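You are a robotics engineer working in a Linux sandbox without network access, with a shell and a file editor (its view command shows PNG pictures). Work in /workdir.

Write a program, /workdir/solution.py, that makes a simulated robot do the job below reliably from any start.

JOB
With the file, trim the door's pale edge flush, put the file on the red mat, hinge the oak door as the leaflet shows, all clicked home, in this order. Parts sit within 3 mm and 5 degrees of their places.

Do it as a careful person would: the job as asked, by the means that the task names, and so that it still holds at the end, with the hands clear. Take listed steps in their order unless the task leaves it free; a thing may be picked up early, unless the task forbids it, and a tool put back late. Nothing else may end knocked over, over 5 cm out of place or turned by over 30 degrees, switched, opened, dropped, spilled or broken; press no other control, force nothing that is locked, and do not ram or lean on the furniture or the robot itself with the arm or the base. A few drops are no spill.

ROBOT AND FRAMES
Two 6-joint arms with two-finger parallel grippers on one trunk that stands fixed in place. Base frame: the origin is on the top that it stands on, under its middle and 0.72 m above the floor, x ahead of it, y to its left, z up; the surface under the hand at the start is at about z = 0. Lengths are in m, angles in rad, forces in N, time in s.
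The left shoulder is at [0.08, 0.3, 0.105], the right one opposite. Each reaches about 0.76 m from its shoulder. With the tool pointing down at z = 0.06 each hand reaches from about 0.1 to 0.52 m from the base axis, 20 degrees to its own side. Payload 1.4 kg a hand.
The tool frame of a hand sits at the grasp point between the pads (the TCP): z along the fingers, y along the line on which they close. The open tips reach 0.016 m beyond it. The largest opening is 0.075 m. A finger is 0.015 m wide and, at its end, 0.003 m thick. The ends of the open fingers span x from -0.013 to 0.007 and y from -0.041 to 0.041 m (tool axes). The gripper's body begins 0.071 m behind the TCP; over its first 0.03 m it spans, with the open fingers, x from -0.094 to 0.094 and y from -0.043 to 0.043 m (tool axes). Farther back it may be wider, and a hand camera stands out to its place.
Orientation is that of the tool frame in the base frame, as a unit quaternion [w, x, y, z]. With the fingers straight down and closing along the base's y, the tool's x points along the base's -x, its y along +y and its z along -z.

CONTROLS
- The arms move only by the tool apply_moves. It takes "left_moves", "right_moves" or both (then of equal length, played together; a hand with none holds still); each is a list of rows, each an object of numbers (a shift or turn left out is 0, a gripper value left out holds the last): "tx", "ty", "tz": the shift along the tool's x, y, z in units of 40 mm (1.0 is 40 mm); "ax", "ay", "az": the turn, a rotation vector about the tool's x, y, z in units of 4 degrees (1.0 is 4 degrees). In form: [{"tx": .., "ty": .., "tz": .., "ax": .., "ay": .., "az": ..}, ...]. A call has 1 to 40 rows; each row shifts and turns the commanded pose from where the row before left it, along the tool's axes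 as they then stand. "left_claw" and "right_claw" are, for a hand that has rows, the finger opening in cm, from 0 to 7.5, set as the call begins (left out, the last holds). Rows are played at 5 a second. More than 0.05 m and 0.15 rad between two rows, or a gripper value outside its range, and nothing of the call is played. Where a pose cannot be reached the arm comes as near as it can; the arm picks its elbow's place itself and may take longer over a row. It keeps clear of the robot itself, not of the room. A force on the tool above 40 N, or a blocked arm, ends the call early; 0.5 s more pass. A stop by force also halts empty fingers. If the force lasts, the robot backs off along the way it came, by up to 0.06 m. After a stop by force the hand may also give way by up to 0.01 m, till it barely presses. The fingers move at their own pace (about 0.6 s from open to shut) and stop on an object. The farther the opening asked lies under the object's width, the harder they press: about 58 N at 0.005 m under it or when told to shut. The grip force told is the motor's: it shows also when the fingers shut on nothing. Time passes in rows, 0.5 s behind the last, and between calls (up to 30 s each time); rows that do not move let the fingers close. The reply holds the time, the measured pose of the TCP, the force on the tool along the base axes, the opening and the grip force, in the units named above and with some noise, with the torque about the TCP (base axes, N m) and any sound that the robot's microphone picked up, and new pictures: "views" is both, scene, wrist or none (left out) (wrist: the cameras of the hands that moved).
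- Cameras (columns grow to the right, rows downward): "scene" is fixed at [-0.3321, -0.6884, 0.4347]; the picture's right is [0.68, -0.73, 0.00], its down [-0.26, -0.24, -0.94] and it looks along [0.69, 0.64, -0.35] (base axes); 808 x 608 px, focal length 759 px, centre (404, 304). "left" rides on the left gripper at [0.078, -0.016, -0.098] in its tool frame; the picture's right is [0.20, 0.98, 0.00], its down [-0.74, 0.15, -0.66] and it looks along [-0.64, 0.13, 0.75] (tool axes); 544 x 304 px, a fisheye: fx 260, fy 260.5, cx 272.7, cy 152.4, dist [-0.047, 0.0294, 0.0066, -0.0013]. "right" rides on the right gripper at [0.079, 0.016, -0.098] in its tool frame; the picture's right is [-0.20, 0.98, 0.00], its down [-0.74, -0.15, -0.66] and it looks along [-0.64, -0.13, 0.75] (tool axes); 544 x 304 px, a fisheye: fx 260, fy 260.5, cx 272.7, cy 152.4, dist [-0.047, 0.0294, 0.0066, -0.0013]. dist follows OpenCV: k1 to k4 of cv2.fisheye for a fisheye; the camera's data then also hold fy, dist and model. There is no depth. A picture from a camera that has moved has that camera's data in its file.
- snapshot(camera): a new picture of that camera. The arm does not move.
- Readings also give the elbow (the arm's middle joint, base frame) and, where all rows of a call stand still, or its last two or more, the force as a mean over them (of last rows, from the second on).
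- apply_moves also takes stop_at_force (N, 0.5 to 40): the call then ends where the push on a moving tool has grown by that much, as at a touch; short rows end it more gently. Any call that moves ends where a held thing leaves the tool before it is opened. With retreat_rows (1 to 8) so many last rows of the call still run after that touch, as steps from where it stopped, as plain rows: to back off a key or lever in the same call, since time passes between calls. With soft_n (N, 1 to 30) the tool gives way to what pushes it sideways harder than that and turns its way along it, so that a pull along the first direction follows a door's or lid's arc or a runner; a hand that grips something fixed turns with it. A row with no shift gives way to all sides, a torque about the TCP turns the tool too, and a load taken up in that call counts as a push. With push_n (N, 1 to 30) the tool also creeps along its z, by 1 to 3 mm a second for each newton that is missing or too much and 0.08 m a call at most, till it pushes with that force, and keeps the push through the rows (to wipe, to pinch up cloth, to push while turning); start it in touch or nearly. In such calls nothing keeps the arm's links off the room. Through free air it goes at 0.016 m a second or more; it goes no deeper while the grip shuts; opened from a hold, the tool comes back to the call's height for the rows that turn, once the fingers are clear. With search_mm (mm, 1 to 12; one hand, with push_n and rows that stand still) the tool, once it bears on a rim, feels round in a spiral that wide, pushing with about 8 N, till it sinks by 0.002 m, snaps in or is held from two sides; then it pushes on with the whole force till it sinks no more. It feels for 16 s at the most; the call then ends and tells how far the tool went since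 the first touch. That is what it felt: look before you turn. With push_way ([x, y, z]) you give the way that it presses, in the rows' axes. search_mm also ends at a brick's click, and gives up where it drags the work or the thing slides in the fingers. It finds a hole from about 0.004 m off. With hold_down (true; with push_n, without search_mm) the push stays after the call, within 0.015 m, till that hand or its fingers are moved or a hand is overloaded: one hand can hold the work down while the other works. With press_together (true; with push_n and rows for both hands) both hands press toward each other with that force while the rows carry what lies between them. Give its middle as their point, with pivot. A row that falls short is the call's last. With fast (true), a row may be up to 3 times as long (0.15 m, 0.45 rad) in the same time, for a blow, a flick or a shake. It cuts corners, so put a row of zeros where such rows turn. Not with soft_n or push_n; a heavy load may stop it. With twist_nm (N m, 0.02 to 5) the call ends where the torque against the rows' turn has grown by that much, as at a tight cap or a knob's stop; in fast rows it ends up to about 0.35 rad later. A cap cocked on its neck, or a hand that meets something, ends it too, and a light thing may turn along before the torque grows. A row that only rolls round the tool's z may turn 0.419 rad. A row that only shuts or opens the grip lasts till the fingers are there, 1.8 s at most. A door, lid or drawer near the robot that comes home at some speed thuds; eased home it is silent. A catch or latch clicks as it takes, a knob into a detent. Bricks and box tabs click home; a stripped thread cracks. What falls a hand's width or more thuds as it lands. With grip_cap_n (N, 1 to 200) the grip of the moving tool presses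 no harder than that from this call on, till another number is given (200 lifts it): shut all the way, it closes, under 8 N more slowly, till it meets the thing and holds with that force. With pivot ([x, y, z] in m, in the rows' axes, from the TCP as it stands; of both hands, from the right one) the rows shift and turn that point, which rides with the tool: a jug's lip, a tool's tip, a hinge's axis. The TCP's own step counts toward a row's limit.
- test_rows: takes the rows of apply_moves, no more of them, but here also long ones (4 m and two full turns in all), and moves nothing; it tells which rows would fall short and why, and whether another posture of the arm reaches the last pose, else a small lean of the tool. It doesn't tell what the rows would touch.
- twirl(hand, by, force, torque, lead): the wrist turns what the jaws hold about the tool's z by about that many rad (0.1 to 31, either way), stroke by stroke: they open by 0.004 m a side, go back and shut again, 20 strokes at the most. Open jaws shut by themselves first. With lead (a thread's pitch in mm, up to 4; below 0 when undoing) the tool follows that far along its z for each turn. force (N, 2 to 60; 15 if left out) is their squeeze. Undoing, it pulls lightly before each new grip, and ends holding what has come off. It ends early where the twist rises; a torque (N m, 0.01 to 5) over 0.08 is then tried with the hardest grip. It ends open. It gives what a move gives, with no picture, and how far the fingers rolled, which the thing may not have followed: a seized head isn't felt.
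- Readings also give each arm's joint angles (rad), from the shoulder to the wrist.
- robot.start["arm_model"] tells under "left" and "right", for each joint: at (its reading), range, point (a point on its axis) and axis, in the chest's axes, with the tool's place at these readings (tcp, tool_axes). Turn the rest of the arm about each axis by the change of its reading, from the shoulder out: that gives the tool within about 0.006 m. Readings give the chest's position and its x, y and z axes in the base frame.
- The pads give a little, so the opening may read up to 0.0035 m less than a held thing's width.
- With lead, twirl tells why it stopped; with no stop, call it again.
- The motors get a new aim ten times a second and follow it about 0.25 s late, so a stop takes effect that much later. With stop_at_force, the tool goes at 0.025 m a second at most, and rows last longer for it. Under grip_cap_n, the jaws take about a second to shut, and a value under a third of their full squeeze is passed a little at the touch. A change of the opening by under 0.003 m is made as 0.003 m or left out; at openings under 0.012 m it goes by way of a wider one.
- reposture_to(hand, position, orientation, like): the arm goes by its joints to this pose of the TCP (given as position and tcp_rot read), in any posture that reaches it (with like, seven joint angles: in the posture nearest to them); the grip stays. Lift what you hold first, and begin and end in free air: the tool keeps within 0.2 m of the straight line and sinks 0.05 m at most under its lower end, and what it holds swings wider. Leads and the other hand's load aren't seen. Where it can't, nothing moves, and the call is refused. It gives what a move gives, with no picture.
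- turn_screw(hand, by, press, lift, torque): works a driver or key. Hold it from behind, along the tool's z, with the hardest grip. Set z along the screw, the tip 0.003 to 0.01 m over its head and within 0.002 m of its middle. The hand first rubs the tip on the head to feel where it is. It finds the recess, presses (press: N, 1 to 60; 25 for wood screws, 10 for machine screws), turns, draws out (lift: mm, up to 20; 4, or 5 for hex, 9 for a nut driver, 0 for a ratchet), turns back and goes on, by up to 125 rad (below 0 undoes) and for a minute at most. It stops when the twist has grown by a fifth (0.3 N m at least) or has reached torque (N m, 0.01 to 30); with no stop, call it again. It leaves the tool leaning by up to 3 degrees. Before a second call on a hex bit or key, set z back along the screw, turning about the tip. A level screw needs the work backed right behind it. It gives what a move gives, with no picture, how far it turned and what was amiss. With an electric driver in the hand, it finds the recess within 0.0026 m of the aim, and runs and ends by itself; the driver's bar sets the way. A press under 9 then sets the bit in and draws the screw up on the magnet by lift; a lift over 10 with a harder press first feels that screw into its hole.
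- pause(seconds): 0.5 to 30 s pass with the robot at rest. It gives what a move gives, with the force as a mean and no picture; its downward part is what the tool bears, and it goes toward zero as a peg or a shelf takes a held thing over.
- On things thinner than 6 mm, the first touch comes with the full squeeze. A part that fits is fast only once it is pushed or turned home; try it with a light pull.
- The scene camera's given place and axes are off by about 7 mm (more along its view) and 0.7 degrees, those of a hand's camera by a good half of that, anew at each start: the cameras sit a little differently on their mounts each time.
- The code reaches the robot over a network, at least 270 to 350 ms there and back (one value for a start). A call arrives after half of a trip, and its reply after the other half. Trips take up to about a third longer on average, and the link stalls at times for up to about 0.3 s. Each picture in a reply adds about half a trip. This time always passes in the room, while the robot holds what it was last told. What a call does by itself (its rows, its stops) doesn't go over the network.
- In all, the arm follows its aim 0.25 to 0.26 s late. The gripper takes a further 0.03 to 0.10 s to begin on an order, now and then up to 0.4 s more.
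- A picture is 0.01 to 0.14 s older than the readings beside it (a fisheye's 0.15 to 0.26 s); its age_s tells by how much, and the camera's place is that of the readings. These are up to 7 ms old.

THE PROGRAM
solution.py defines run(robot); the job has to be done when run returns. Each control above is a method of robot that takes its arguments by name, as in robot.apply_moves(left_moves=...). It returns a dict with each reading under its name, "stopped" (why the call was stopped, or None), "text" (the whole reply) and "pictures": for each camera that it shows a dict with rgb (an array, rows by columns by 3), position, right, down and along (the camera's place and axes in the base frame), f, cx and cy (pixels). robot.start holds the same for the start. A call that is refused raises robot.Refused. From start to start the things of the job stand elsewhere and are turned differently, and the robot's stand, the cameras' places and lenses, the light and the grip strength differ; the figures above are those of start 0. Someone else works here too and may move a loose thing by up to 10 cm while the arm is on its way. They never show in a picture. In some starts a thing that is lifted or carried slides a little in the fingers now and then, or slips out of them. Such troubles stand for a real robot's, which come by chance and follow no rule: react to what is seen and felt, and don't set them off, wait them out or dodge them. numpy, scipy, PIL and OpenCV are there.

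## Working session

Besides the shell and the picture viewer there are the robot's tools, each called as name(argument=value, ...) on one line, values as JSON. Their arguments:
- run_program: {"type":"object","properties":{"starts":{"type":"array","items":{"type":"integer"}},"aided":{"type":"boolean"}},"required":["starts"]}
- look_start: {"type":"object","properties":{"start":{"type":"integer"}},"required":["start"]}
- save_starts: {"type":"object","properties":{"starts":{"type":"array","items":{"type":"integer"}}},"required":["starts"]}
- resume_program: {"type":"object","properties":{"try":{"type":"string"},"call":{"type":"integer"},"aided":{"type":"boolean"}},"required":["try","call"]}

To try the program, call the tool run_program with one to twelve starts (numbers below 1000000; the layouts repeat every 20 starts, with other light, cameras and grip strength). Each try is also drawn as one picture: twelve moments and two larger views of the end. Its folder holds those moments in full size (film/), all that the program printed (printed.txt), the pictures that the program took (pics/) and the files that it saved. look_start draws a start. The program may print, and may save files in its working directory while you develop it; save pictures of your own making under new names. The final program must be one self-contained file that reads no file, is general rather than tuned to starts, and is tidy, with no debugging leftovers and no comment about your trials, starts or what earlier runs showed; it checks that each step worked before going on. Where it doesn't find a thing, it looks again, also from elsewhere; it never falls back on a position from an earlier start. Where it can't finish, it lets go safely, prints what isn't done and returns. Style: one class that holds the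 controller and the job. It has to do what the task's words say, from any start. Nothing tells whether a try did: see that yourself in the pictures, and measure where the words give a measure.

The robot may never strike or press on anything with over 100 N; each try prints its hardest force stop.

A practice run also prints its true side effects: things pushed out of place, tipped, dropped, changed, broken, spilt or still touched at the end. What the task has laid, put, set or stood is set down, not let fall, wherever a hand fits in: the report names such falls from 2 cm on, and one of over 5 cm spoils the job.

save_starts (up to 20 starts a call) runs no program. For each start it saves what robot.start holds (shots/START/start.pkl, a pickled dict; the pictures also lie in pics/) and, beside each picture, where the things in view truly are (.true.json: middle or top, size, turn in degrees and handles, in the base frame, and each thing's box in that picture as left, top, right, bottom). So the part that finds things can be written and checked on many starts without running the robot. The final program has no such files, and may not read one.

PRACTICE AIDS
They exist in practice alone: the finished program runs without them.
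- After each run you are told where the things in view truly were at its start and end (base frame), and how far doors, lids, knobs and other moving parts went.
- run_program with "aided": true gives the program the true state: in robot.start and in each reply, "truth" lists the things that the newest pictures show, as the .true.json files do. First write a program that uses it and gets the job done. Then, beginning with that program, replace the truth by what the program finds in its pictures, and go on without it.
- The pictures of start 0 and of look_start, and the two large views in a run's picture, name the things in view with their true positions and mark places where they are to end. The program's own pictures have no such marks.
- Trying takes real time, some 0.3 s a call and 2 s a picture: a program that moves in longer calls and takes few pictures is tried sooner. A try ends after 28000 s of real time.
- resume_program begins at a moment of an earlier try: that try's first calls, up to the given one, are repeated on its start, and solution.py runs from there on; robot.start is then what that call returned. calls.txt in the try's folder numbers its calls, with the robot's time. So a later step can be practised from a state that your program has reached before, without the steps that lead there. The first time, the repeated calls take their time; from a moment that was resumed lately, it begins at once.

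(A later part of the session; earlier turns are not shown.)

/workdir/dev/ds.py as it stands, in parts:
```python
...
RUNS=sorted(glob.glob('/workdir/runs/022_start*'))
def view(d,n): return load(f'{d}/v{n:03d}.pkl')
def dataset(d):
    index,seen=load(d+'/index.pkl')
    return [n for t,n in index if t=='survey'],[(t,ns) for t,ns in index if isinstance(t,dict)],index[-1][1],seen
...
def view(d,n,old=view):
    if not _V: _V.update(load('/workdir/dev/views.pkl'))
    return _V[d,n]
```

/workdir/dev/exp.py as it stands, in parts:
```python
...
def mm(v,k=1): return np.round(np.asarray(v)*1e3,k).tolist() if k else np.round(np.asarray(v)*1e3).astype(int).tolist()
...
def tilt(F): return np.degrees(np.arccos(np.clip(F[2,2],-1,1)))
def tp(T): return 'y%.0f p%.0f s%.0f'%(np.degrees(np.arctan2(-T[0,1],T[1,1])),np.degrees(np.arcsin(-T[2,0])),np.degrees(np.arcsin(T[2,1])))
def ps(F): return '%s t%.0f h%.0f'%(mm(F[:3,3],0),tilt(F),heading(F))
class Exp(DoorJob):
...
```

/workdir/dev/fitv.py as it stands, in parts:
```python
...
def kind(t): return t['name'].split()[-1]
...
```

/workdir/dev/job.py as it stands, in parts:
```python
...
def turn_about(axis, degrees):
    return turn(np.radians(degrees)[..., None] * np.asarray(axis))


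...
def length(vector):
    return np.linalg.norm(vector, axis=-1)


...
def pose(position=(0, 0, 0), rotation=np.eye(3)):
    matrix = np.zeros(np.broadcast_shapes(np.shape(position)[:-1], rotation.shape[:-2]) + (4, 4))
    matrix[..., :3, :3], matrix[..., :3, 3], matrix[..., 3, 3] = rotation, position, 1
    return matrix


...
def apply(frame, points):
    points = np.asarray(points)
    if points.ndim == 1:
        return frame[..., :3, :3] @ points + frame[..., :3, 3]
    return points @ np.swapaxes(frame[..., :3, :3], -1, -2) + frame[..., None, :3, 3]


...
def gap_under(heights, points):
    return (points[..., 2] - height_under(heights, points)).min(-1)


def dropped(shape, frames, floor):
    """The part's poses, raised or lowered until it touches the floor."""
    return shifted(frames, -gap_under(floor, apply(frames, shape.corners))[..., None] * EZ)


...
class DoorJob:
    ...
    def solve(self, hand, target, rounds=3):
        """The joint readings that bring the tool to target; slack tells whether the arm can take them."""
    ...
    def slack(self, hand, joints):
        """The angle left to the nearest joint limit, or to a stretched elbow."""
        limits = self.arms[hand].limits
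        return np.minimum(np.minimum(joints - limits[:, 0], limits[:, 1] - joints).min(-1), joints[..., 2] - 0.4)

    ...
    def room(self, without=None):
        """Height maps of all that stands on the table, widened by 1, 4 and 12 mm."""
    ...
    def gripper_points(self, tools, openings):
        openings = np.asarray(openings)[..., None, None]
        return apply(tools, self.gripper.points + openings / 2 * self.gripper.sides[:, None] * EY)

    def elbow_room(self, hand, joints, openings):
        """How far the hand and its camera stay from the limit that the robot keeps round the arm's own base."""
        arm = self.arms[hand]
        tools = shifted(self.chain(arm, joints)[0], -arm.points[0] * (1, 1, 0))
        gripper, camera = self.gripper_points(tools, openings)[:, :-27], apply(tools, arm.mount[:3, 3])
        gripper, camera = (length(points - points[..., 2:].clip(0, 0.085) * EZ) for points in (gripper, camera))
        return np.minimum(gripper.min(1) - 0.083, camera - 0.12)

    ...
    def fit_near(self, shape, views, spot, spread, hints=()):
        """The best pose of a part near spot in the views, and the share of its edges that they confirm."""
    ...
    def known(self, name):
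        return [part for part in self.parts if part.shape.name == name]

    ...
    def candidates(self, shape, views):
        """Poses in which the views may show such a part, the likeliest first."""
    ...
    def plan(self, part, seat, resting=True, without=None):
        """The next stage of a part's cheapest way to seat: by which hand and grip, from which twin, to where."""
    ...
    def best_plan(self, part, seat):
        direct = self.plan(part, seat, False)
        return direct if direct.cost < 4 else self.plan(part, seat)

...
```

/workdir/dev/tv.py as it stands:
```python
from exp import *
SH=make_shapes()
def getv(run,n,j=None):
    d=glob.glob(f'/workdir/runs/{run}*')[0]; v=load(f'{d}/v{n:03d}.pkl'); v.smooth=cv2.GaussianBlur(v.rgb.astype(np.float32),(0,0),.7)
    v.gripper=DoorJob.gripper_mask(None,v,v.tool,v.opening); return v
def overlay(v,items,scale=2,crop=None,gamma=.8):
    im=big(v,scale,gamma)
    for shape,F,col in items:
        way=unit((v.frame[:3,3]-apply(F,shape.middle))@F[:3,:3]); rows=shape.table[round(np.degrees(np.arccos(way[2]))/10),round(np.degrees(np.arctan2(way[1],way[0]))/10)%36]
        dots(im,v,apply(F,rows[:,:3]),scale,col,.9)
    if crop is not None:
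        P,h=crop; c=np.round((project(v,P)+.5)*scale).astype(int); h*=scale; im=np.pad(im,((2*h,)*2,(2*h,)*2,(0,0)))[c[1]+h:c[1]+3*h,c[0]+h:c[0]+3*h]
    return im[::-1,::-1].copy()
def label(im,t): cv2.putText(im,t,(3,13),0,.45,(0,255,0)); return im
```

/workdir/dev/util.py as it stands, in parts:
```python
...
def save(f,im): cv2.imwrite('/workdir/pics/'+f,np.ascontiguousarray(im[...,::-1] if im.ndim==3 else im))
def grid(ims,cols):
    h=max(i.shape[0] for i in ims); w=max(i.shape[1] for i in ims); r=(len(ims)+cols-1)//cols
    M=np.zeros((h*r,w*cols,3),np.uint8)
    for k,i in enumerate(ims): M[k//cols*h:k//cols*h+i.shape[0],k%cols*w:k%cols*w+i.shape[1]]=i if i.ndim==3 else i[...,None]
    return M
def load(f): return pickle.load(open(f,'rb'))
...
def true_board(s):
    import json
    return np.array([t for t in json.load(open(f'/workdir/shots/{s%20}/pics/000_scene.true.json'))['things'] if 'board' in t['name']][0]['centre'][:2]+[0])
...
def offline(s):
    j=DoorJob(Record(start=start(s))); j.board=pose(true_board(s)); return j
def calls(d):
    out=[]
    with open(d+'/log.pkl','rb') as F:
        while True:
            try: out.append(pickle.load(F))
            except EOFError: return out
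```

```bash
cd /workdir/dev; grep -n "pin \[-19[0-9], 21" ../runs/028_start30/trace.txt | head -3; grep -n "pin \[-22" ../runs/028_start28/trace.txt | head -3;  grep -n "hinge \[-[0-9][0-9], 4" ../runs/028_start30/trace.txt | head -3; cat > lay.py <<'E'
from exp import *
import json
def truth_parts(s):
    seen={}
    for f in glob.glob(f'/workdir/shots/{s}/pics/*.true.json'):
        for t in json.load(open(f))['things']:
            if t['name'].split()[-1] in('hinge','pin','cover'): seen[tuple(t['centre'])]=t
    b=true_board(s); out=[(t['name'].split()[-1],np.array(c)-b,t['tilt'],t['yaw']) for c,t in seen.items()]
    if s==4: out.append(('pin',np.array([-.233,.223,.006]),91,-90))
    if s==15: out.append(('pin',np.array([0,.3,.017]),0,0))
    return out
def make(s,flip=1):
    j=offline(s); j.parts=[]
    for n,c,t,y in truth_parts(s):
        sh=j.shapes[n]
        R=turn_about(EZ,y+90.)@turn_about(EY,float(t)) if n=='hinge' else turn_about(EZ,float(y)+(90 if n=='cover' else 0))@turn_about(EX,float(t*flip))
        F=pose(c-R@sh.middle,R)
        if t>10 or c[2]<.015: F=dropped(sh,F,j.floor) if n!='hinge' else F
        j.parts.append(Record(shape=sh,pose=F,sharp=True,seated=False,trusted=False,in_hand=None,loose=min(length(F[:2,3]-m) for m in HOLDERS[n])>.004))
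    return j
def seats(): return [Record(name=name, pose=pose(np.add((CUP_X, y, DOOR_TOP), offset))) for name, offsets in SEATS.items() for y in (-CUP_Y, CUP_Y) for offset in offsets]
def show(j,part,seat,quiet=False):
    out=[]
    for k in range(4):
        p=j.best_plan(part,seat); G=part.shape.grips.frames[p.grip]
        out.append(' '.join(map(str,('c%.1f'%p.cost,p.hand[0],'g',p.grip//90,tp(part.pose@p.twin@G),'->',ps(p.target),tp(p.target@G)))))
        if not np.isfinite(p.cost): return out,False
        part.pose=p.target
        if p.final: break
    return out,True
if __name__=='__main__':
  import sys
  for s in map(int,sys.argv[2:]):
    j=make(s,int(sys.argv[1])); print('==',s)
    for seat in seats():
        part=min([p for p in j.known(seat.name) if not p.seated],key=lambda p:j.plan(p,seat.pose,False).cost); was=ps(part.pose)
        out,ok=show(j,part,seat.pose); part.seated=True; part.pose=seat.pose
        if part.loose or not ok or len(out)>1: print('  ',seat.name,was,' | '.join(out) if not ok or part.loose else len(out))
E
OMP_NUM_THREADS=1 python lay.py 1 4 5 10 11 & OMP_NUM_THREADS=1 python lay.py -1 4 5 10 11 > /tmp/b.txt; wait; grep -E "==|t9[01]" /tmp/b.txt
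```

```text
3:23 v19 examine pin [-192, 217, 5] t90 h175 share 0.55 err [0.4, -0.9, -1.5] t91 y83.0
85:224 PLAN pin [-192, 217, 5] t90 h175 c inf left g 0 y-5 p-90 s0 -> [-90, -90, 60] t180 h120 y-60 p0 s-0 stage
86:226 v81 examine pin [-192, 217, 6] t90 h173 share 0.60 err [0.0, -1.1, -0.2] t91 y83.0
3:26 v20 examine pin [-224, 155, 6] t90 h-14 share 0.41 err [0.6, -0.4, 0.4] t91 y-105.0
1:19 v15 examine hinge [-54, 448, 16] t22 h-70 share 0.30 err [0.9, 0.1, 0.0] t23 y-159.0
49:161 PLAN hinge [-54, 448, 16] t22 h-70 c inf left g 0 y-69 p3 s-22 -> [-54, 448, 16] t22 h-70 y-69 p3 s-22 stage
50:163 v62 examine hinge [-54, 452, 10] t0 h-74 share 0.24 err [-0.1, 0.1, -0.5] t1 y-163.0
== 4
   pin [-188, 440, 12] t0 h-90 c0.6 l g 0 y90 p12 s0 -> [18, -61, 53] t0 h-45 y-45 p12 s0
   pin [-110, 479, 7] t91 h177 c5.4 l g 0 y87 p9 s-0 -> [-90, -90, 57] t90 h-105 y-60 p10 s-0 | c3.0 r g 1 y-60 p-46 s-0 -> [18, 61, 53] t0 h45 y45 p44 s0
   pin [-234, 223, 7] t91 h-90 cinf l g 0 y90 p-0 s89 -> [-90, 0, 60] t180 h135 y-45 p0 s-0
== 5
   hinge [-195, 380, 23] t19 h-45 c0.9 l g 0 y-45 p-3 s0 -> [28, -85, 50] t0 h0 y-0 p16 s0
   pin [-79, 443, 12] t0 h70 c0.7 l g 0 y85 p12 s0 -> [18, -109, 53] t0 h-60 y-60 p12 s0
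   pin [-225, 156, 7] t91 h-98 cinf l g 0 y82 p-0 s89 -> [-90, 0, 60] t180 h135 y-45 p0 s-0
== 10
   hinge [-53, 449, 25] t23 h-69 c0.9 l g 0 y-69 p-11 s0 -> [28, 85, 50] t0 h0 y-0 p12 s0
   pin [-112, 346, 18] t0 h138 c0.4 l g 0 y48 p8 s0 -> [18, -109, 53] t0 h-60 y-60 p8 s0
   pin [-185, -64, 12] t0 h33 c0.7 l g 0 y3 p12 s0 -> [18, 61, 53] t0 h15 y15 p12 s0
   pin [-190, 218, 7] t91 h83 cinf l g 0 y-97 p-0 s89 -> [-90, -90, 60] t180 h135 y-45 p0 s-0
   cover [-191, 311, 22] t29 h174 c1.7 l g 3 y84 p-7 s0 -> [67, -85, 72] t0 h0 y-90 p22 s0
   cover [-189, 250, 22] t31 h1 c2.3 l g 3 y91 p-3 s0 -> [67, 85, 72] t0 h180 y90 p-34 s0
== 11
   pin [-231, 297, 7] t91 h-86 c7.1 r g 1 y4 p-1 s15 -> [-90, 0, 57] t90 h-30 y15 p-2 s0 | c3.1 l g 1 y-165 p-46 s-0 -> [18, 109, 53] t0 h-45 y-45 p44 s0
   cover [75, 235, 18] t0 h0 2
== 4
   pin [-110, 477, 7] t91 h177 c5.3 l g 0 y87 p7 s0 -> [-90, 0, 57] t90 h-90 y-45 p6 s0 | c3.0 l g 1 y-45 p50 s0 -> [18, 61, 53] t0 h-135 y-135 p-40 s0
   pin [-232, 223, 7] t91 h-90 cinf l g 0 y90 p-0 s-89 -> [-90, 0, 60] t180 h135 y-45 p0 s-0
== 5
   pin [-223, 156, 7] t91 h-98 cinf l g 0 y82 p-0 s-89 -> [-90, 0, 60] t180 h135 y-45 p0 s-0
== 10
   pin [-192, 218, 7] t91 h83 cinf l g 0 y-97 p-0 s-89 -> [-90, -90, 60] t180 h135 y-45 p0 s-0
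== 11
   pin [-229, 297, 7] t91 h-86 c7.0 r g 1 y4 p1 s15 -> [-90, 0, 57] t90 h45 y90 p2 s-0 | c3.0 l g 1 y-90 p42 s0 -> [18, 109, 53] t0 h75 y75 p-48 s0
```

```bash
cd /workdir/dev; cat > t55.py <<'E'
from lay import *
for s in (4,5,10):
    j=make(s); part=[p for p in j.known('pin') if tilt(p.pose)>80 and p.pose[0,3]<-.18][0]; sh=part.shape; room=j.room(part)
    print(s,mm(apply(j.board,part.pose[:3,3])))
    for hand in HANDS:
        T=(part.pose@sh.twins)[:,None]@sh.grips.frames; kind=np.broadcast_to(np.arange(T.shape[1])//90,T.shape[:2]).ravel(); T=T.reshape(-1,4,4)
        ok=(T[:,2,2]<-.5)&(abs(T[:,2,1])<.6); T=T[ok]; kind=kind[ok]; w=np.array([.013,.013,.022,.022])[kind]+FINGER_ROOM
        q=j.solve(hand,T); sl=j.slack(hand,q); fr=j.elbow_room(hand,q,w)
        P=j.gripper_points(T,w)-np.outer(j.gripper.margins,EZ); g=gap_under(room[0],P)
        score=np.minimum(np.minimum((sl-.05)/10,fr),g*3)
        for k in range(4):
            i=np.argmax(np.where(kind==k,score,-9)); print('  ',hand,k,tp(T[i]),'slack %.2f'%sl[i],'free',mm(fr[i]),'gap',mm(g[i]))
E
OMP_NUM_THREADS=1 python t55.py
```

```text
4 [134.9, 253.0, 6.7]
   left 0 y1 p-1 s30 slack 0.37 free -8.5 gap -3.5
   left 1 y1 p-1 s30 slack 0.36 free -7.5 gap -1.9
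   left 2 y90 p53 s-1 slack -0.81 free -15.1 gap -16.4
   left 3 y-90 p-42 s1 slack 0.37 free -17.4 gap -4.7
   right 0 y1 p-1 s30 slack 0.71 free 342.5 gap -3.5
   right 1 y1 p-1 s30 slack 0.71 free 342.1 gap -1.9
   right 2 y90 p53 s-1 slack 1.31 free 298.6 gap -16.4
   right 3 y-90 p-39 s1 slack -0.94 free 266.0 gap 1.2
5 [143.9, 236.2, 6.7]
   left 0 y-7 p-1 s30 slack 0.39 free 4.7 gap -3.5
   left 1 y-7 p-1 s30 slack 0.38 free 5.8 gap -1.9
   left 2 y82 p45 s-1 slack -0.67 free -9.6 gap -0.5
   left 3 y-98 p-40 s1 slack 0.38 free -6.8 gap -0.3
   right 0 y-7 p-1 s30 slack 0.59 free 325.2 gap -3.5
   right 1 y-7 p-1 s30 slack 0.59 free 324.7 gap -1.9
   right 2 y82 p45 s-1 slack 1.25 free 296.5 gap -0.5
   right 3 y-98 p-27 s1 slack -1.06 free 293.5 gap 1.3
10 [179.1, 347.9, 6.7]
   left 0 y-7 p-15 s-0 slack 0.49 free -20.7 gap -11.2
   left 1 y-7 p-15 s-0 slack 0.49 free -19.1 gap -11.7
   left 2 y-97 p0 s-1 slack 0.34 free -13.0 gap -15.6
   left 3 y83 p-0 s1 slack 0.51 free 3.0 gap -15.6
   right 0 y173 p22 s-15 slack -0.16 free 412.7 gap -5.0
   right 1 y173 p26 s-15 slack -0.16 free 410.7 gap -7.0
   right 2 y-97 p12 s-1 slack -1.01 free 350.1 gap -16.7
   right 3 y83 p-0 s1 slack -0.16 free 279.9 gap -15.6
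```

```bash
cd /workdir/dev; cat fitv.py | head -30; python - <<'E'
from exp import *
F=load('fits.pkl'); print(type(F),len(F)); 
k=list(F)[0]; print(k, type(F[k]) if isinstance(F,dict) else '')
E
```

```text
from ds import *
import time
SH=make_shapes(); FLOOR=make_floor(); RND=np.random.default_rng(0)
def kind(t): return t['name'].split()[-1]
def draw_fit(v,shape,F,half,zoom,P=None,edges=True):
    P=apply(F,shape.middle) if P is None else P
    w=make_window(v,P,1); w=make_window(v,P,(half-6+.5)*length(P-v.frame[:3,3])/300)
    im=cv2.resize((255*np.clip(w.colours/255,0,1)**.8).astype(np.uint8),None,fx=zoom,fy=zoom,interpolation=cv2.INTER_CUBIC)
    L=w.back@F; way=unit(-apply(L,shape.middle)@L[:3,:3]); rows=shape.table[round(np.degrees(np.arccos(way[2]))/10),round(np.degrees(np.arctan2(way[1],way[0]))/10)%36]
    p=apply(L,rows[:,:3]); uv=(p[:,:2]/p[:,2:]*300+w.half+.5)*zoom-.5
    if edges:
      for u,r in zip(uv,rows): cv2.circle(im,tuple(np.round(u*8).astype(int).tolist()),7,(0,255,0) if r[7] else (255,0,255),-1,cv2.LINE_AA,3)
    return im[::-1,::-1].copy()
def tilt(F): return np.degrees(np.arccos(np.clip(F[2,2],-1,1)))
if __name__=='__main__':
    import sys
    k=sys.argv[1]; half,zoom,cols=map(int,sys.argv[2:5]); shape=SH[k]; ims=[]
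    for d in RUNS:
        sv,close,rv,seen=dataset(d)
        for t,ns in close:
            if kind(t)!=k or not ns: continue
            V=[view(d,n) for n in ns]; P=np.array(t['centre'])-V[0].origin; t0=time.time()
            spot=P+RND.normal(size=3)*.002
            W=[make_window(v,spot,shape.radius+.012) for v in V]
            F,sc=fit_shape(shape,W,rest_guesses(shape,spot,.006,3000,FLOOR,RND),lambda f:rest_cost(shape,f,FLOOR),RND)
            m=np.array([edge_match(shape,w,F[None],2) for w in W])[...,0]
            print(d[-3:],ns,((apply(F,shape.middle)-P)*1e3).round(1),'tilt %.0f/%.0f'%(tilt(F),t['tilt']),'yaw %.0f/%.0f'%(heading(F),t['yaw']),'sc %.0f'%sc,(m[:,0]/(m[:,1]+1e-6)).round(2),'%.1fs'%(time.time()-t0))
            for v,n in list(zip(V,ns))[-2:]:
                im=draw_fit(v,shape,F,half,zoom); cv2.putText(im,f"{d[-3:]}:{n}",(2,12),0,.4,(0,255,0)); ims.append(im)
    save('a.png',grid(ims,cols))
<class 'dict'> 3
004_start26 <class 'tuple'>
```

```bash
cd /workdir/dev; cat > t56.py <<'E'
from ds import *
from exp import ps,mm,tilt
out={}
for d in RUNS:
    s=int(d[-3:])%20; j=offline(s); sv,close,rv,seen=dataset(d)
    for t,ns in close:
        k=t['name'].split()[-1]
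        if k not in HOLDERS or not ns: continue
        V=[view(d,n) for n in ns]; P=np.array(t['centre'])-V[0].origin
        if t['tilt']<3: continue
        F,sh=j.fit_near(j.shapes[k],V[-2:],P,.006); out.setdefault(s,[]).append((k,P,F))
        print(s,k,mm(P,0),'t',t['tilt'],'y',t['yaw'],'|',ps(F),'up',F[2,:3].round(2),'z',F[:3,2].round(2),'sh %.2f'%sh,'err',mm(apply(F,j.shapes[k].middle)-P))
pickle.dump(out,open('loose.pkl','wb'))
E
OMP_NUM_THREADS=1 python t56.py
```

```text
0 pin [-26, 463, 11] t 180 y -4.0 | [-25, 462, 10] t180 h-126 up [ 0. -0. -1.] z [-0. -0. -1.] sh 0.27 err [0.6, -0.8, -0.3]
0 pin [-86, 497, 6] t 91 y 176.0 | [-85, 494, 7] t90 h-92 up [ 1.  0. -0.] z [-0.04 -1.   -0.  ] sh 0.40 err [0.6, -1.5, 1.2]
5 hinge [-177, 362, 20] t 19 y -135.0 | [-194, 380, 15] t15 h-44 up [-0.07  0.25  0.97] z [-0.13 -0.22  0.97] sh 0.31 err [0.6, -1.0, -1.1]
5 pin [-224, 156, 6] t 91 y -98.0 | [-223, 155, 6] t90 h171 up [1. 0. 0.] z [ 0.99 -0.16  0.  ] sh 0.57 err [0.1, -0.6, -0.4]
10 hinge [-44, 425, 20] t 23 y -159.0 | [-52, 449, 15] t16 h-69 up [-0.05 -0.27  0.96] z [0.27 0.05 0.96] sh 0.19 err [1.9, 0.7, -0.7]
10 cover [-189, 250, 11] t 31 y -89.0 | [-189, 250, 10] t31 h-0 up [0.52 0.01 0.86] z [-0.52 -0.01  0.86] sh 0.36 err [-0.0, -0.2, -0.7]
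10 pin [-191, 218, 6] t 91 y 83.0 | [-192, 217, 7] t90 h174 up [ 1.  0. -0.] z [-1.   0.1 -0. ] sh 0.61 err [0.5, -0.8, 0.7]
12 hinge [-9, 434, 20] t 18 y 130.0 | [11, 449, 14] t12 h-141 up [-0.05  0.21  0.98] z [-0.17  0.13  0.98] sh 0.16 err [-0.1, 0.0, -1.9]
13 pin [-178, 224, 17] t 4 y 166.0 | [-179, 223, 19] t0 h-20 up [ 0. -0.  1.] z [-0.  0.  1.] sh 0.32 err [-0.7, -0.7, 0.5]
13 pin [2, 488, 6] t 91 y -8.0 | [2, 486, 7] t90 h-98 up [ 1.  0. -0.] z [-0.14 -0.99 -0.  ] sh 0.48 err [0.3, -1.2, 0.8]
14 pin [-209, 182, 11] t 180 y 82.0 | [-209, 182, 10] t180 h150 up [ 0. -0. -1.] z [-0.  0. -1.] sh 0.29 err [0.3, -0.4, 0.2]
14 cover [-193, 255, 9] t 90 y 6.0 | [-192, 255, 9] t90 h-94 up [-0.  1.  0.] z [-1.    0.06  0.  ] sh 0.23 err [0.6, -0.3, 0.1]
14 pin [39, 441, 6] t 91 y -171.0 | [39, 442, 6] t90 h-72 up [1. 0. 0.] z [-0.3   0.95  0.  ] sh 0.32 err [0.7, 0.2, -0.4]
16 cover [6, 450, 9] t 90 y -91.0 | [6, 448, 9] t90 h-178 up [0. 1. 0.] z [-0.04  1.    0.  ] sh 0.50 err [0.4, -1.8, 0.3]
16 pin [-41, 433, 17] t 4 y -35.0 | [-40, 433, 17] t0 h105 up [ 0. -0.  1.] z [ 0. -0.  1.] sh 0.31 err [0.6, -0.3, -0.7]
16 cover [-192, 303, 9] t 90 y -158.0 | [-192, 303, 9] t90 h-87 up [ 0.  1. -0.] z [-1.   -0.05 -0.  ] sh 0.40 err [-0.3, 0.2, -0.2]
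17 pin [-224, 209, 6] t 91 y 106.0 | [-223, 209, 7] t90 h17 up [ 1.  0. -0.] z [ 0.96  0.29 -0.  ] sh 0.43 err [0.1, -0.6, 0.9]
17 cover [-186, 308, 6] t 41 y 0.0 | [-191, 300, 27] t52 h-115 up [ 0.59 -0.52  0.62] z [0.78 0.13 0.62] sh 0.17 err [-4.2, -8.2, 21.8]
17 cover [-52, 446, 6] t 41 y 106.0 | [-52, 446, 6] t41 h16 up [0.   0.66 0.75] z [ 0.18 -0.63  0.75] sh 0.30 err [0.3, -0.6, 0.4]
19 cover [-197, 193, 6] t 41 y 159.0 | [-197, 193, 6] t41 h-111 up [-0.    0.66  0.75] z [-0.61  0.23  0.75] sh 0.29 err [0.1, 0.1, 0.2]
19 pin [-47, 492, 6] t 91 y -169.0 | [-46, 489, 7] t90 h-80 up [ 1.  0. -0.] z [ 0.18 -0.98 -0.  ] sh 0.41 err [0.7, -1.5, 0.8]
```

```bash
cd /workdir/runs; cut -c1-150 028_start28/trace.txt | sed -n 1,22p; echo; cut -c1-150 028_start30/trace.txt | sed -n 1,12p;  cut -c1-170 028_start30/trace.txt | sed -n 48,86p
```

```text
22 v16 examine hinge [-119, 235, 18] t0 h0 share 0.37 err [-0.0, -0.4, 0.4] t0 y-90.0
24 v18 examine hinge [-119, 334, 18] t0 h0 share 0.33 err [0.2, -0.6, 0.8] t0 y-90.0
26 v20 examine pin [-224, 155, 6] t90 h-14 share 0.41 err [0.6, -0.4, 0.4] t91 y-105.0
26 v20 examine pin False share 0.00 no truth
28 v22 examine pin [0, 210, 17] t0 h-32 share 0.28 err [0.2, -0.4, -0.8] t0 y-90.0
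29    look v23 agree 0.00 twist [0.0, 0.0, 0.0]
29 v23 examine pin [-383, 159, 6] t78 h-135 share -0.01 err [-158.2, 2.0, -0.0] t91 y-105.0
32 v25 examine pin [44, -274, 33] t0 h-163 share 0.08 err [44.0, -484.0, 15.1] t0 y-90.0
35 v27 examine cover [75, 285, 18] t0 h0 share 0.52 err [-0.1, -0.2, -0.0] t0 y-90.0
37 v29 examine cover [75, 235, 18] t0 h0 share 0.53 err [-0.1, -0.1, -0.2] t0 y-90.0
checkpoint trim call 37 real 253 wait 195 cpu 50
41 v32 examine file [0, -304, 29] t2 h30 share 0.90 err [-67.7, -37.3, 2.8] t1 y30.0
42 v33 hover file [-2, -305, 29] t1 h32 share 0.23 err [-68.4, -40.5, 2.8] t1 y30.0 moved [-2.2, -0.6, 0.0, 0.0, 0.0, 2.2]
44  shut miss [0.6, 0.0, 0.2, 0.2, 0.0, -0.0] w 0.0224
45    stretch [-0.15 -0.1 ] -25.0 3.716
46 v34  in hand [0.0, 0.0, 0.0] share -3.00 agree 0.83 [-129, -182, 69] t6 h-25 err [-71.3, 33.5, -4.7] t4 y-25.0
49    stroked [-10.4, -6.0, -9.0, -1.3, 2.8, -1.8]
51    stroked [-8.9, -7.8, -10.5, -1.2, 2.6, -1.9]
53    stroked [-9.4, -7.0, -9.6, -1.3, 3.3, -1.7]
55    stroked [-8.6, -6.4, -11.7, -1.3, 3.1, -1.5]
56    stretch [-0.11 -0.05] 5.0 1.943
57 v35  in hand [0.0, 0.0, 0.0] share -6.00 agree 0.85 [-118, -96, 67] t5 h5 err [-78.8, -7.0, -0.4] t1 y4.0

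19 v15 examine hinge [-54, 448, 16] t22 h-70 share 0.30 err [0.9, 0.1, 0.0] t23 y-159.0
21 v17 examine hinge [-119, 235, 17] t0 h0 share 0.26 err [0.4, -0.3, -0.1] t0 y-90.0
23 v19 examine pin [-192, 217, 5] t90 h175 share 0.55 err [0.4, -0.9, -1.5] t91 y83.0
25 v21 examine pin [-184, -64, 11] t0 h-40 share 0.37 err [1.2, -0.4, -1.1] t0 y33.0
27 v23 examine pin [-111, 346, 17] t0 h103 share 0.33 err [0.5, -0.5, -0.9] t0 y138.0
29 v25 examine pin [0, 255, 18] t0 h120 share 0.29 err [0.1, -0.5, -0.3] t0 y-90.0
31 v27 examine cover [-190, 310, 10] t32 h-9 share 0.23 err [0.7, -1.0, -0.7] t29 y84.0
33 v27 examine cover False share 0.00 no truth
35 v29 examine cover [-188, 249, 10] t32 h1 share 0.29 err [0.3, -1.1, -0.3] t31 y-89.0
checkpoint trim call 35 real 232 wait 177 cpu 48
39 v32 examine file [1, -305, 29] t1 h29 share 0.70 err [-67.0, -38.0, 2.8] t1 y30.0
40 v33 hover file [-1, -307, 29] t1 h30 share 0.19 err [-68.8, -40.4, 2.8] t1 y30.0 moved [-2.1, -1.8, 0.0, 0.0, -0.0, 0.4]
158 v60   shake drift [0.7, -0.3, -0.1] seen [0.6, -0.5, 0.3, 0.0, -0.1, 0.1] agree 0.96 err [-0.6, -0.5, 0.8] t0 y-90.0
161 PLAN hinge [-54, 448, 16] t22 h-70 c inf left g 0 y-69 p3 s-22 -> [-54, 448, 16] t22 h-70 y-69 p3 s-22 stage
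163 v62 examine hinge [-54, 452, 10] t0 h-74 share 0.24 err [-0.1, 0.1, -0.5] t1 y-163.0
163 PLAN hinge [-54, 452, 10] t0 h-74 c 1.4 left g 0 y-74 p4 s0 -> [28, 85, 50] t0 h0 y-0 p4 s0 final
165 v63 hover hinge [-54, 452, 10] t0 h-74 share 0.31 err [-0.2, -0.6, -0.5] t1 y-163.0 moved [-0.3, -0.7, -0.0, 0.0, 0.0, 0.5]
170  shut miss [-0.6, -0.8, 0.5, -0.2, 0.2, 0.3] w 0.0156
172 v64  in hand [0.1, -0.1, 0.1] share 0.13 agree 0.88 [26, 85, 74] t0 h-0 err [-0.3, -0.6, -0.1] t1 y-90.0
174 v65   shake drift [1.9, -0.9, -9.2] seen [1.4, -1.2, -10.7, 0.2, 0.7, 0.2] agree 0.91 err [0.2, -1.2, -0.5] t2 y-90.0
175 v66   shake drift [1.2, -1.3, -0.3] seen [1.5, -1.0, -0.1, -0.0, -0.1, 0.0] agree 0.89 err [0.2, -1.0, -0.6] t1 y-90.0
178 PLAN pin [-111, 346, 17] t0 h103 c 0.8 left g 0 y43 p8 s0 -> [18, -109, 53] t0 h-60 y-60 p8 s0 final
179 v67 hover pin [-111, 346, 17] t0 h43 share 0.50 err [0.8, -0.2, -0.9] t0 y138.0 moved [0.2, 0.3, 0.0, 0.0, 0.0, 0.0]
184  shut miss [0.6, 0.6, 0.2, 0.2, -0.2, 0.0] w 0.0114
186 v68  in hand [-1.0, -0.1, 0.5] share -0.07 agree 0.93 [17, -110, 69] t1 h-60 err [-1.1, -0.4, 0.3] t1 y35.0
186    yaw -0.085 0.0 0.247
188 v69   shake drift [-0.3, -0.0, -3.8] seen [-0.8, 0.5, -5.3, 0.5, 0.7, 0.1] agree 0.85 err [-1.9, -0.5, 0.3] t1 y35.0
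189 v70   shake drift [-0.1, 1.0, -0.6] seen [-0.9, 0.4, -0.5, 0.5, 0.3, -0.0] agree 0.86 err [-1.9, -0.5, -0.1] t1 y35.0
190 !!  heard: snap
190    push 18 [1.4, -0.7, -3.5] F [0.2, -0.9, 16.5]
193 PLAN pin [0, 255, 18] t0 h120 c 0.6 left g 0 y15 p4 s0 -> [18, -61, 53] t0 h-30 y-30 p4 s0 final
194 v71 hover pin [0, 254, 18] t0 h15 share 0.43 err [-0.2, -0.9, -0.3] t0 y-90.0 moved [-0.3, -0.4, 0.0, 0.0, 0.0, 0.0]
197  shut miss [0.1, 0.2, 0.1, -0.0, 0.1, -0.0] w 0.0112
199 v72  in hand [1.3, 1.6, -5.0] share 0.03 agree 0.95 [16, -61, 75] t5 h-30 err [-1.8, -0.1, -2.7] t0 y-135.0
201 v73   shake drift [-2.7, 2.0, 1.4] seen [-3.3, 2.7, -0.2, 1.0, 0.7, -0.1] agree 0.93 err [-1.3, -0.3, -0.6] t1 y-135.0
203 v74   shake drift [-2.0, 0.6, -4.0] seen [-2.1, 1.0, -3.8, 0.7, 0.8, 0.1] agree 0.91 err [-1.5, -0.2, -0.2] t1 y-135.0
204 v75   shake drift [-0.7, -0.4, -1.5] seen [-0.5, -0.2, -1.5, 0.2, 0.2, 0.1] agree 0.88 err [-1.5, -0.2, -0.7] t0 y-135.0
205 !!  heard: snap
205    push 18 [0.5, -0.3, -4.3] F [0.8, -1.6, 14.2]
208 PLAN pin [-184, -64, 11] t0 h-40 c 1.6 left g 0 y5 p4 s-0 -> [18, 61, 53] t0 h-60 y-60 p4 s0 final
209 v76 hover pin [-184, -65, 11] t0 h5 share 0.42 err [0.8, -0.6, -1.1] t0 y33.0 moved [-0.4, -0.2, 0.0, 0.0, 0.0, 0.0]
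214  shut miss [-1.1, -1.0, 0.3, -0.3, 0.3, 0.4] w 0.0114
216 v77  in hand [-2.4, 0.3, -5.2] share 0.06 agree 0.93 [18, 60, 77] t5 h-60 err [0.0, -2.0, -1.5] t0 y-32.0
216    yaw 0.085 1.0 0.284
218 v78   shake drift [0.0, 0.9, -2.8] seen [-0.7, 0.6, -4.2, 0.3, 0.5, 0.2] agree 0.94 err [-0.3, 0.5, -1.6] t0 y-32.0
219 v79   shake drift [-0.3, 0.8, -0.9] seen [-0.4, 0.5, -1.0, 0.2, 0.3, 0.2] agree 0.91 err [-0.4, 0.5, -1.6] t0 y-32.0
220    push 18 [1.3, 0.4, -1.9] F [0.7, -0.2, 16.9]
221 !!  heard: snap
221    push 22 [1.9, 0.5, -4.6] F [0.9, 1.1, 18.4]
224 PLAN pin [-192, 217, 5] t90 h175 c inf left g 0 y-5 p-90 s0 -> [-90, -90, 60] t180 h120 y-60 p0 s-0 stage
226 v81 examine pin [-192, 217, 6] t90 h173 share 0.60 err [0.0, -1.1, -0.2] t91 y83.0
```

```bash
cd /workdir/dev; cat > t57.py <<'E'
from tv import *
d='/workdir/runs/028_start28'
C={c[0]:c for c in calls(d)}
j=Exp(Record(start=C[37][3],Refused=Exception),resume=d+'/ck_trim.pkl')
j.parts=j.known('hinge'); V=[getv('028_start28',n) for n in range(9,15)]
print([(v.hand,v.call,round(v.agree,2)) for v in V])
print([(t['name'],mm(np.array(t['centre'])-j.origin,0)) for t in C[0+20][3]['truth'] if 'pin' in t['name']])
old=j.fit_near
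def f(shape,near,spot,reach,hints=()):
    F,sh=old(shape,near,spot,reach,hints); print('   ',mm(spot,0),len(near),'->',ps(F),'%.2f'%sh); return F,sh
j.fit_near=f
print([ps(F) for F in j.candidates(j.shapes['pin'],V)])
save('a.png',grid([label(v.rgb[::-1,::-1].copy(),str(i)) for i,v in enumerate(V)],3))
E
OMP_NUM_THREADS=1 python t57.py
```

```text
[('right', 12, np.float64(0.72)), ('left', 14, np.float64(0.86)), ('right', 16, np.float64(0.88)), ('left', 18, np.float64(0.91)), ('left', 19, np.float64(0.87)), ('left', 20, np.float64(0.89))]
[('expanding pin', [0, 210, 17]), ('expanding pin', [-226, 156, 6]), ('expanding pin', [-66, 440, 11]), ('expanding pin', [0, 345, 17])]
    [0, 210, 17] 3 -> [0, 209, 17] t0 h-17 0.14
    [0, 255, 17] 3 -> [9, 266, 28] t53 h-12 -0.07
    [0, 300, 17] 3 -> [-10, 298, 29] t131 h-5 -0.05
    [0, 345, 17] 3 -> [0, 344, 17] t0 h85 0.21
    [-120, 216, 30] 3 -> [-117, 219, 20] t34 h64 0.04
    [-117, 220, 19] 3 -> [-117, 219, 19] t29 h61 0.04
    [-122, 258, 30] 3 -> [-114, 252, 22] t72 h-4 0.05
    [-113, 252, 21] 3 -> [-114, 252, 22] t71 h-5 0.06
    [-400, 158, 12] 1 -> [-386, 158, 10] t51 h76 0.13
    [-386, 159, 9] 1 -> [-386, 159, 9] t53 h75 0.13
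    [-4, 210, 30] 3 -> [1, 210, 17] t0 h129 0.13
    [1, 210, 16] 3 -> [1, 209, 17] t0 h144 0.14
    [-4, 342, 30] 3 -> [0, 344, 17] t0 h33 0.21
    [0, 344, 16] 3 -> [0, 344, 17] t0 h-54 0.21
    [46, -274, 32] 1 -> [57, -272, 28] t74 h18 0.13
    [58, -272, 27] 1 -> [56, -272, 28] t75 h22 0.13
    [-400, 6, 12] 2 -> [-390, 6, 6] t75 h152 -0.01
    [-58, 444, 12] 1 -> [-66, 441, 6] t90 h-162 0.02
    [-64, 442, 6] 1 -> [-65, 440, 6] t90 h25 0.03
    [-54, 142, 62] 1 -> [-34, 151, 60] t50 h-40 -0.01
    [58, -144, 53] 1 -> [54, -131, 51] t0 h-148 0.04
    [54, -131, 50] 1 -> [46, -132, 57] t90 h99 0.03
    [-156, 156, 53] 1 -> [-156, 151, 48] t90 h-137 0.06
    [-156, 150, 48] 1 -> [-150, 143, 62] t0 h0 0.09
    [-220, 154, 12] 1 -> [-225, 155, 6] t90 h-15 0.46
    [-226, 155, 6] 1 -> [-225, 155, 6] t90 h-14 0.47
['[-225, 155, 6] t90 h-14', '[0, 344, 17] t0 h-54', '[0, 344, 17] t0 h85', '[0, 209, 17] t0 h-17', '[1, 209, 17] t0 h144', '[56, -272, 28] t75 h22', '[-386, 159, 9] t53 h75']
```

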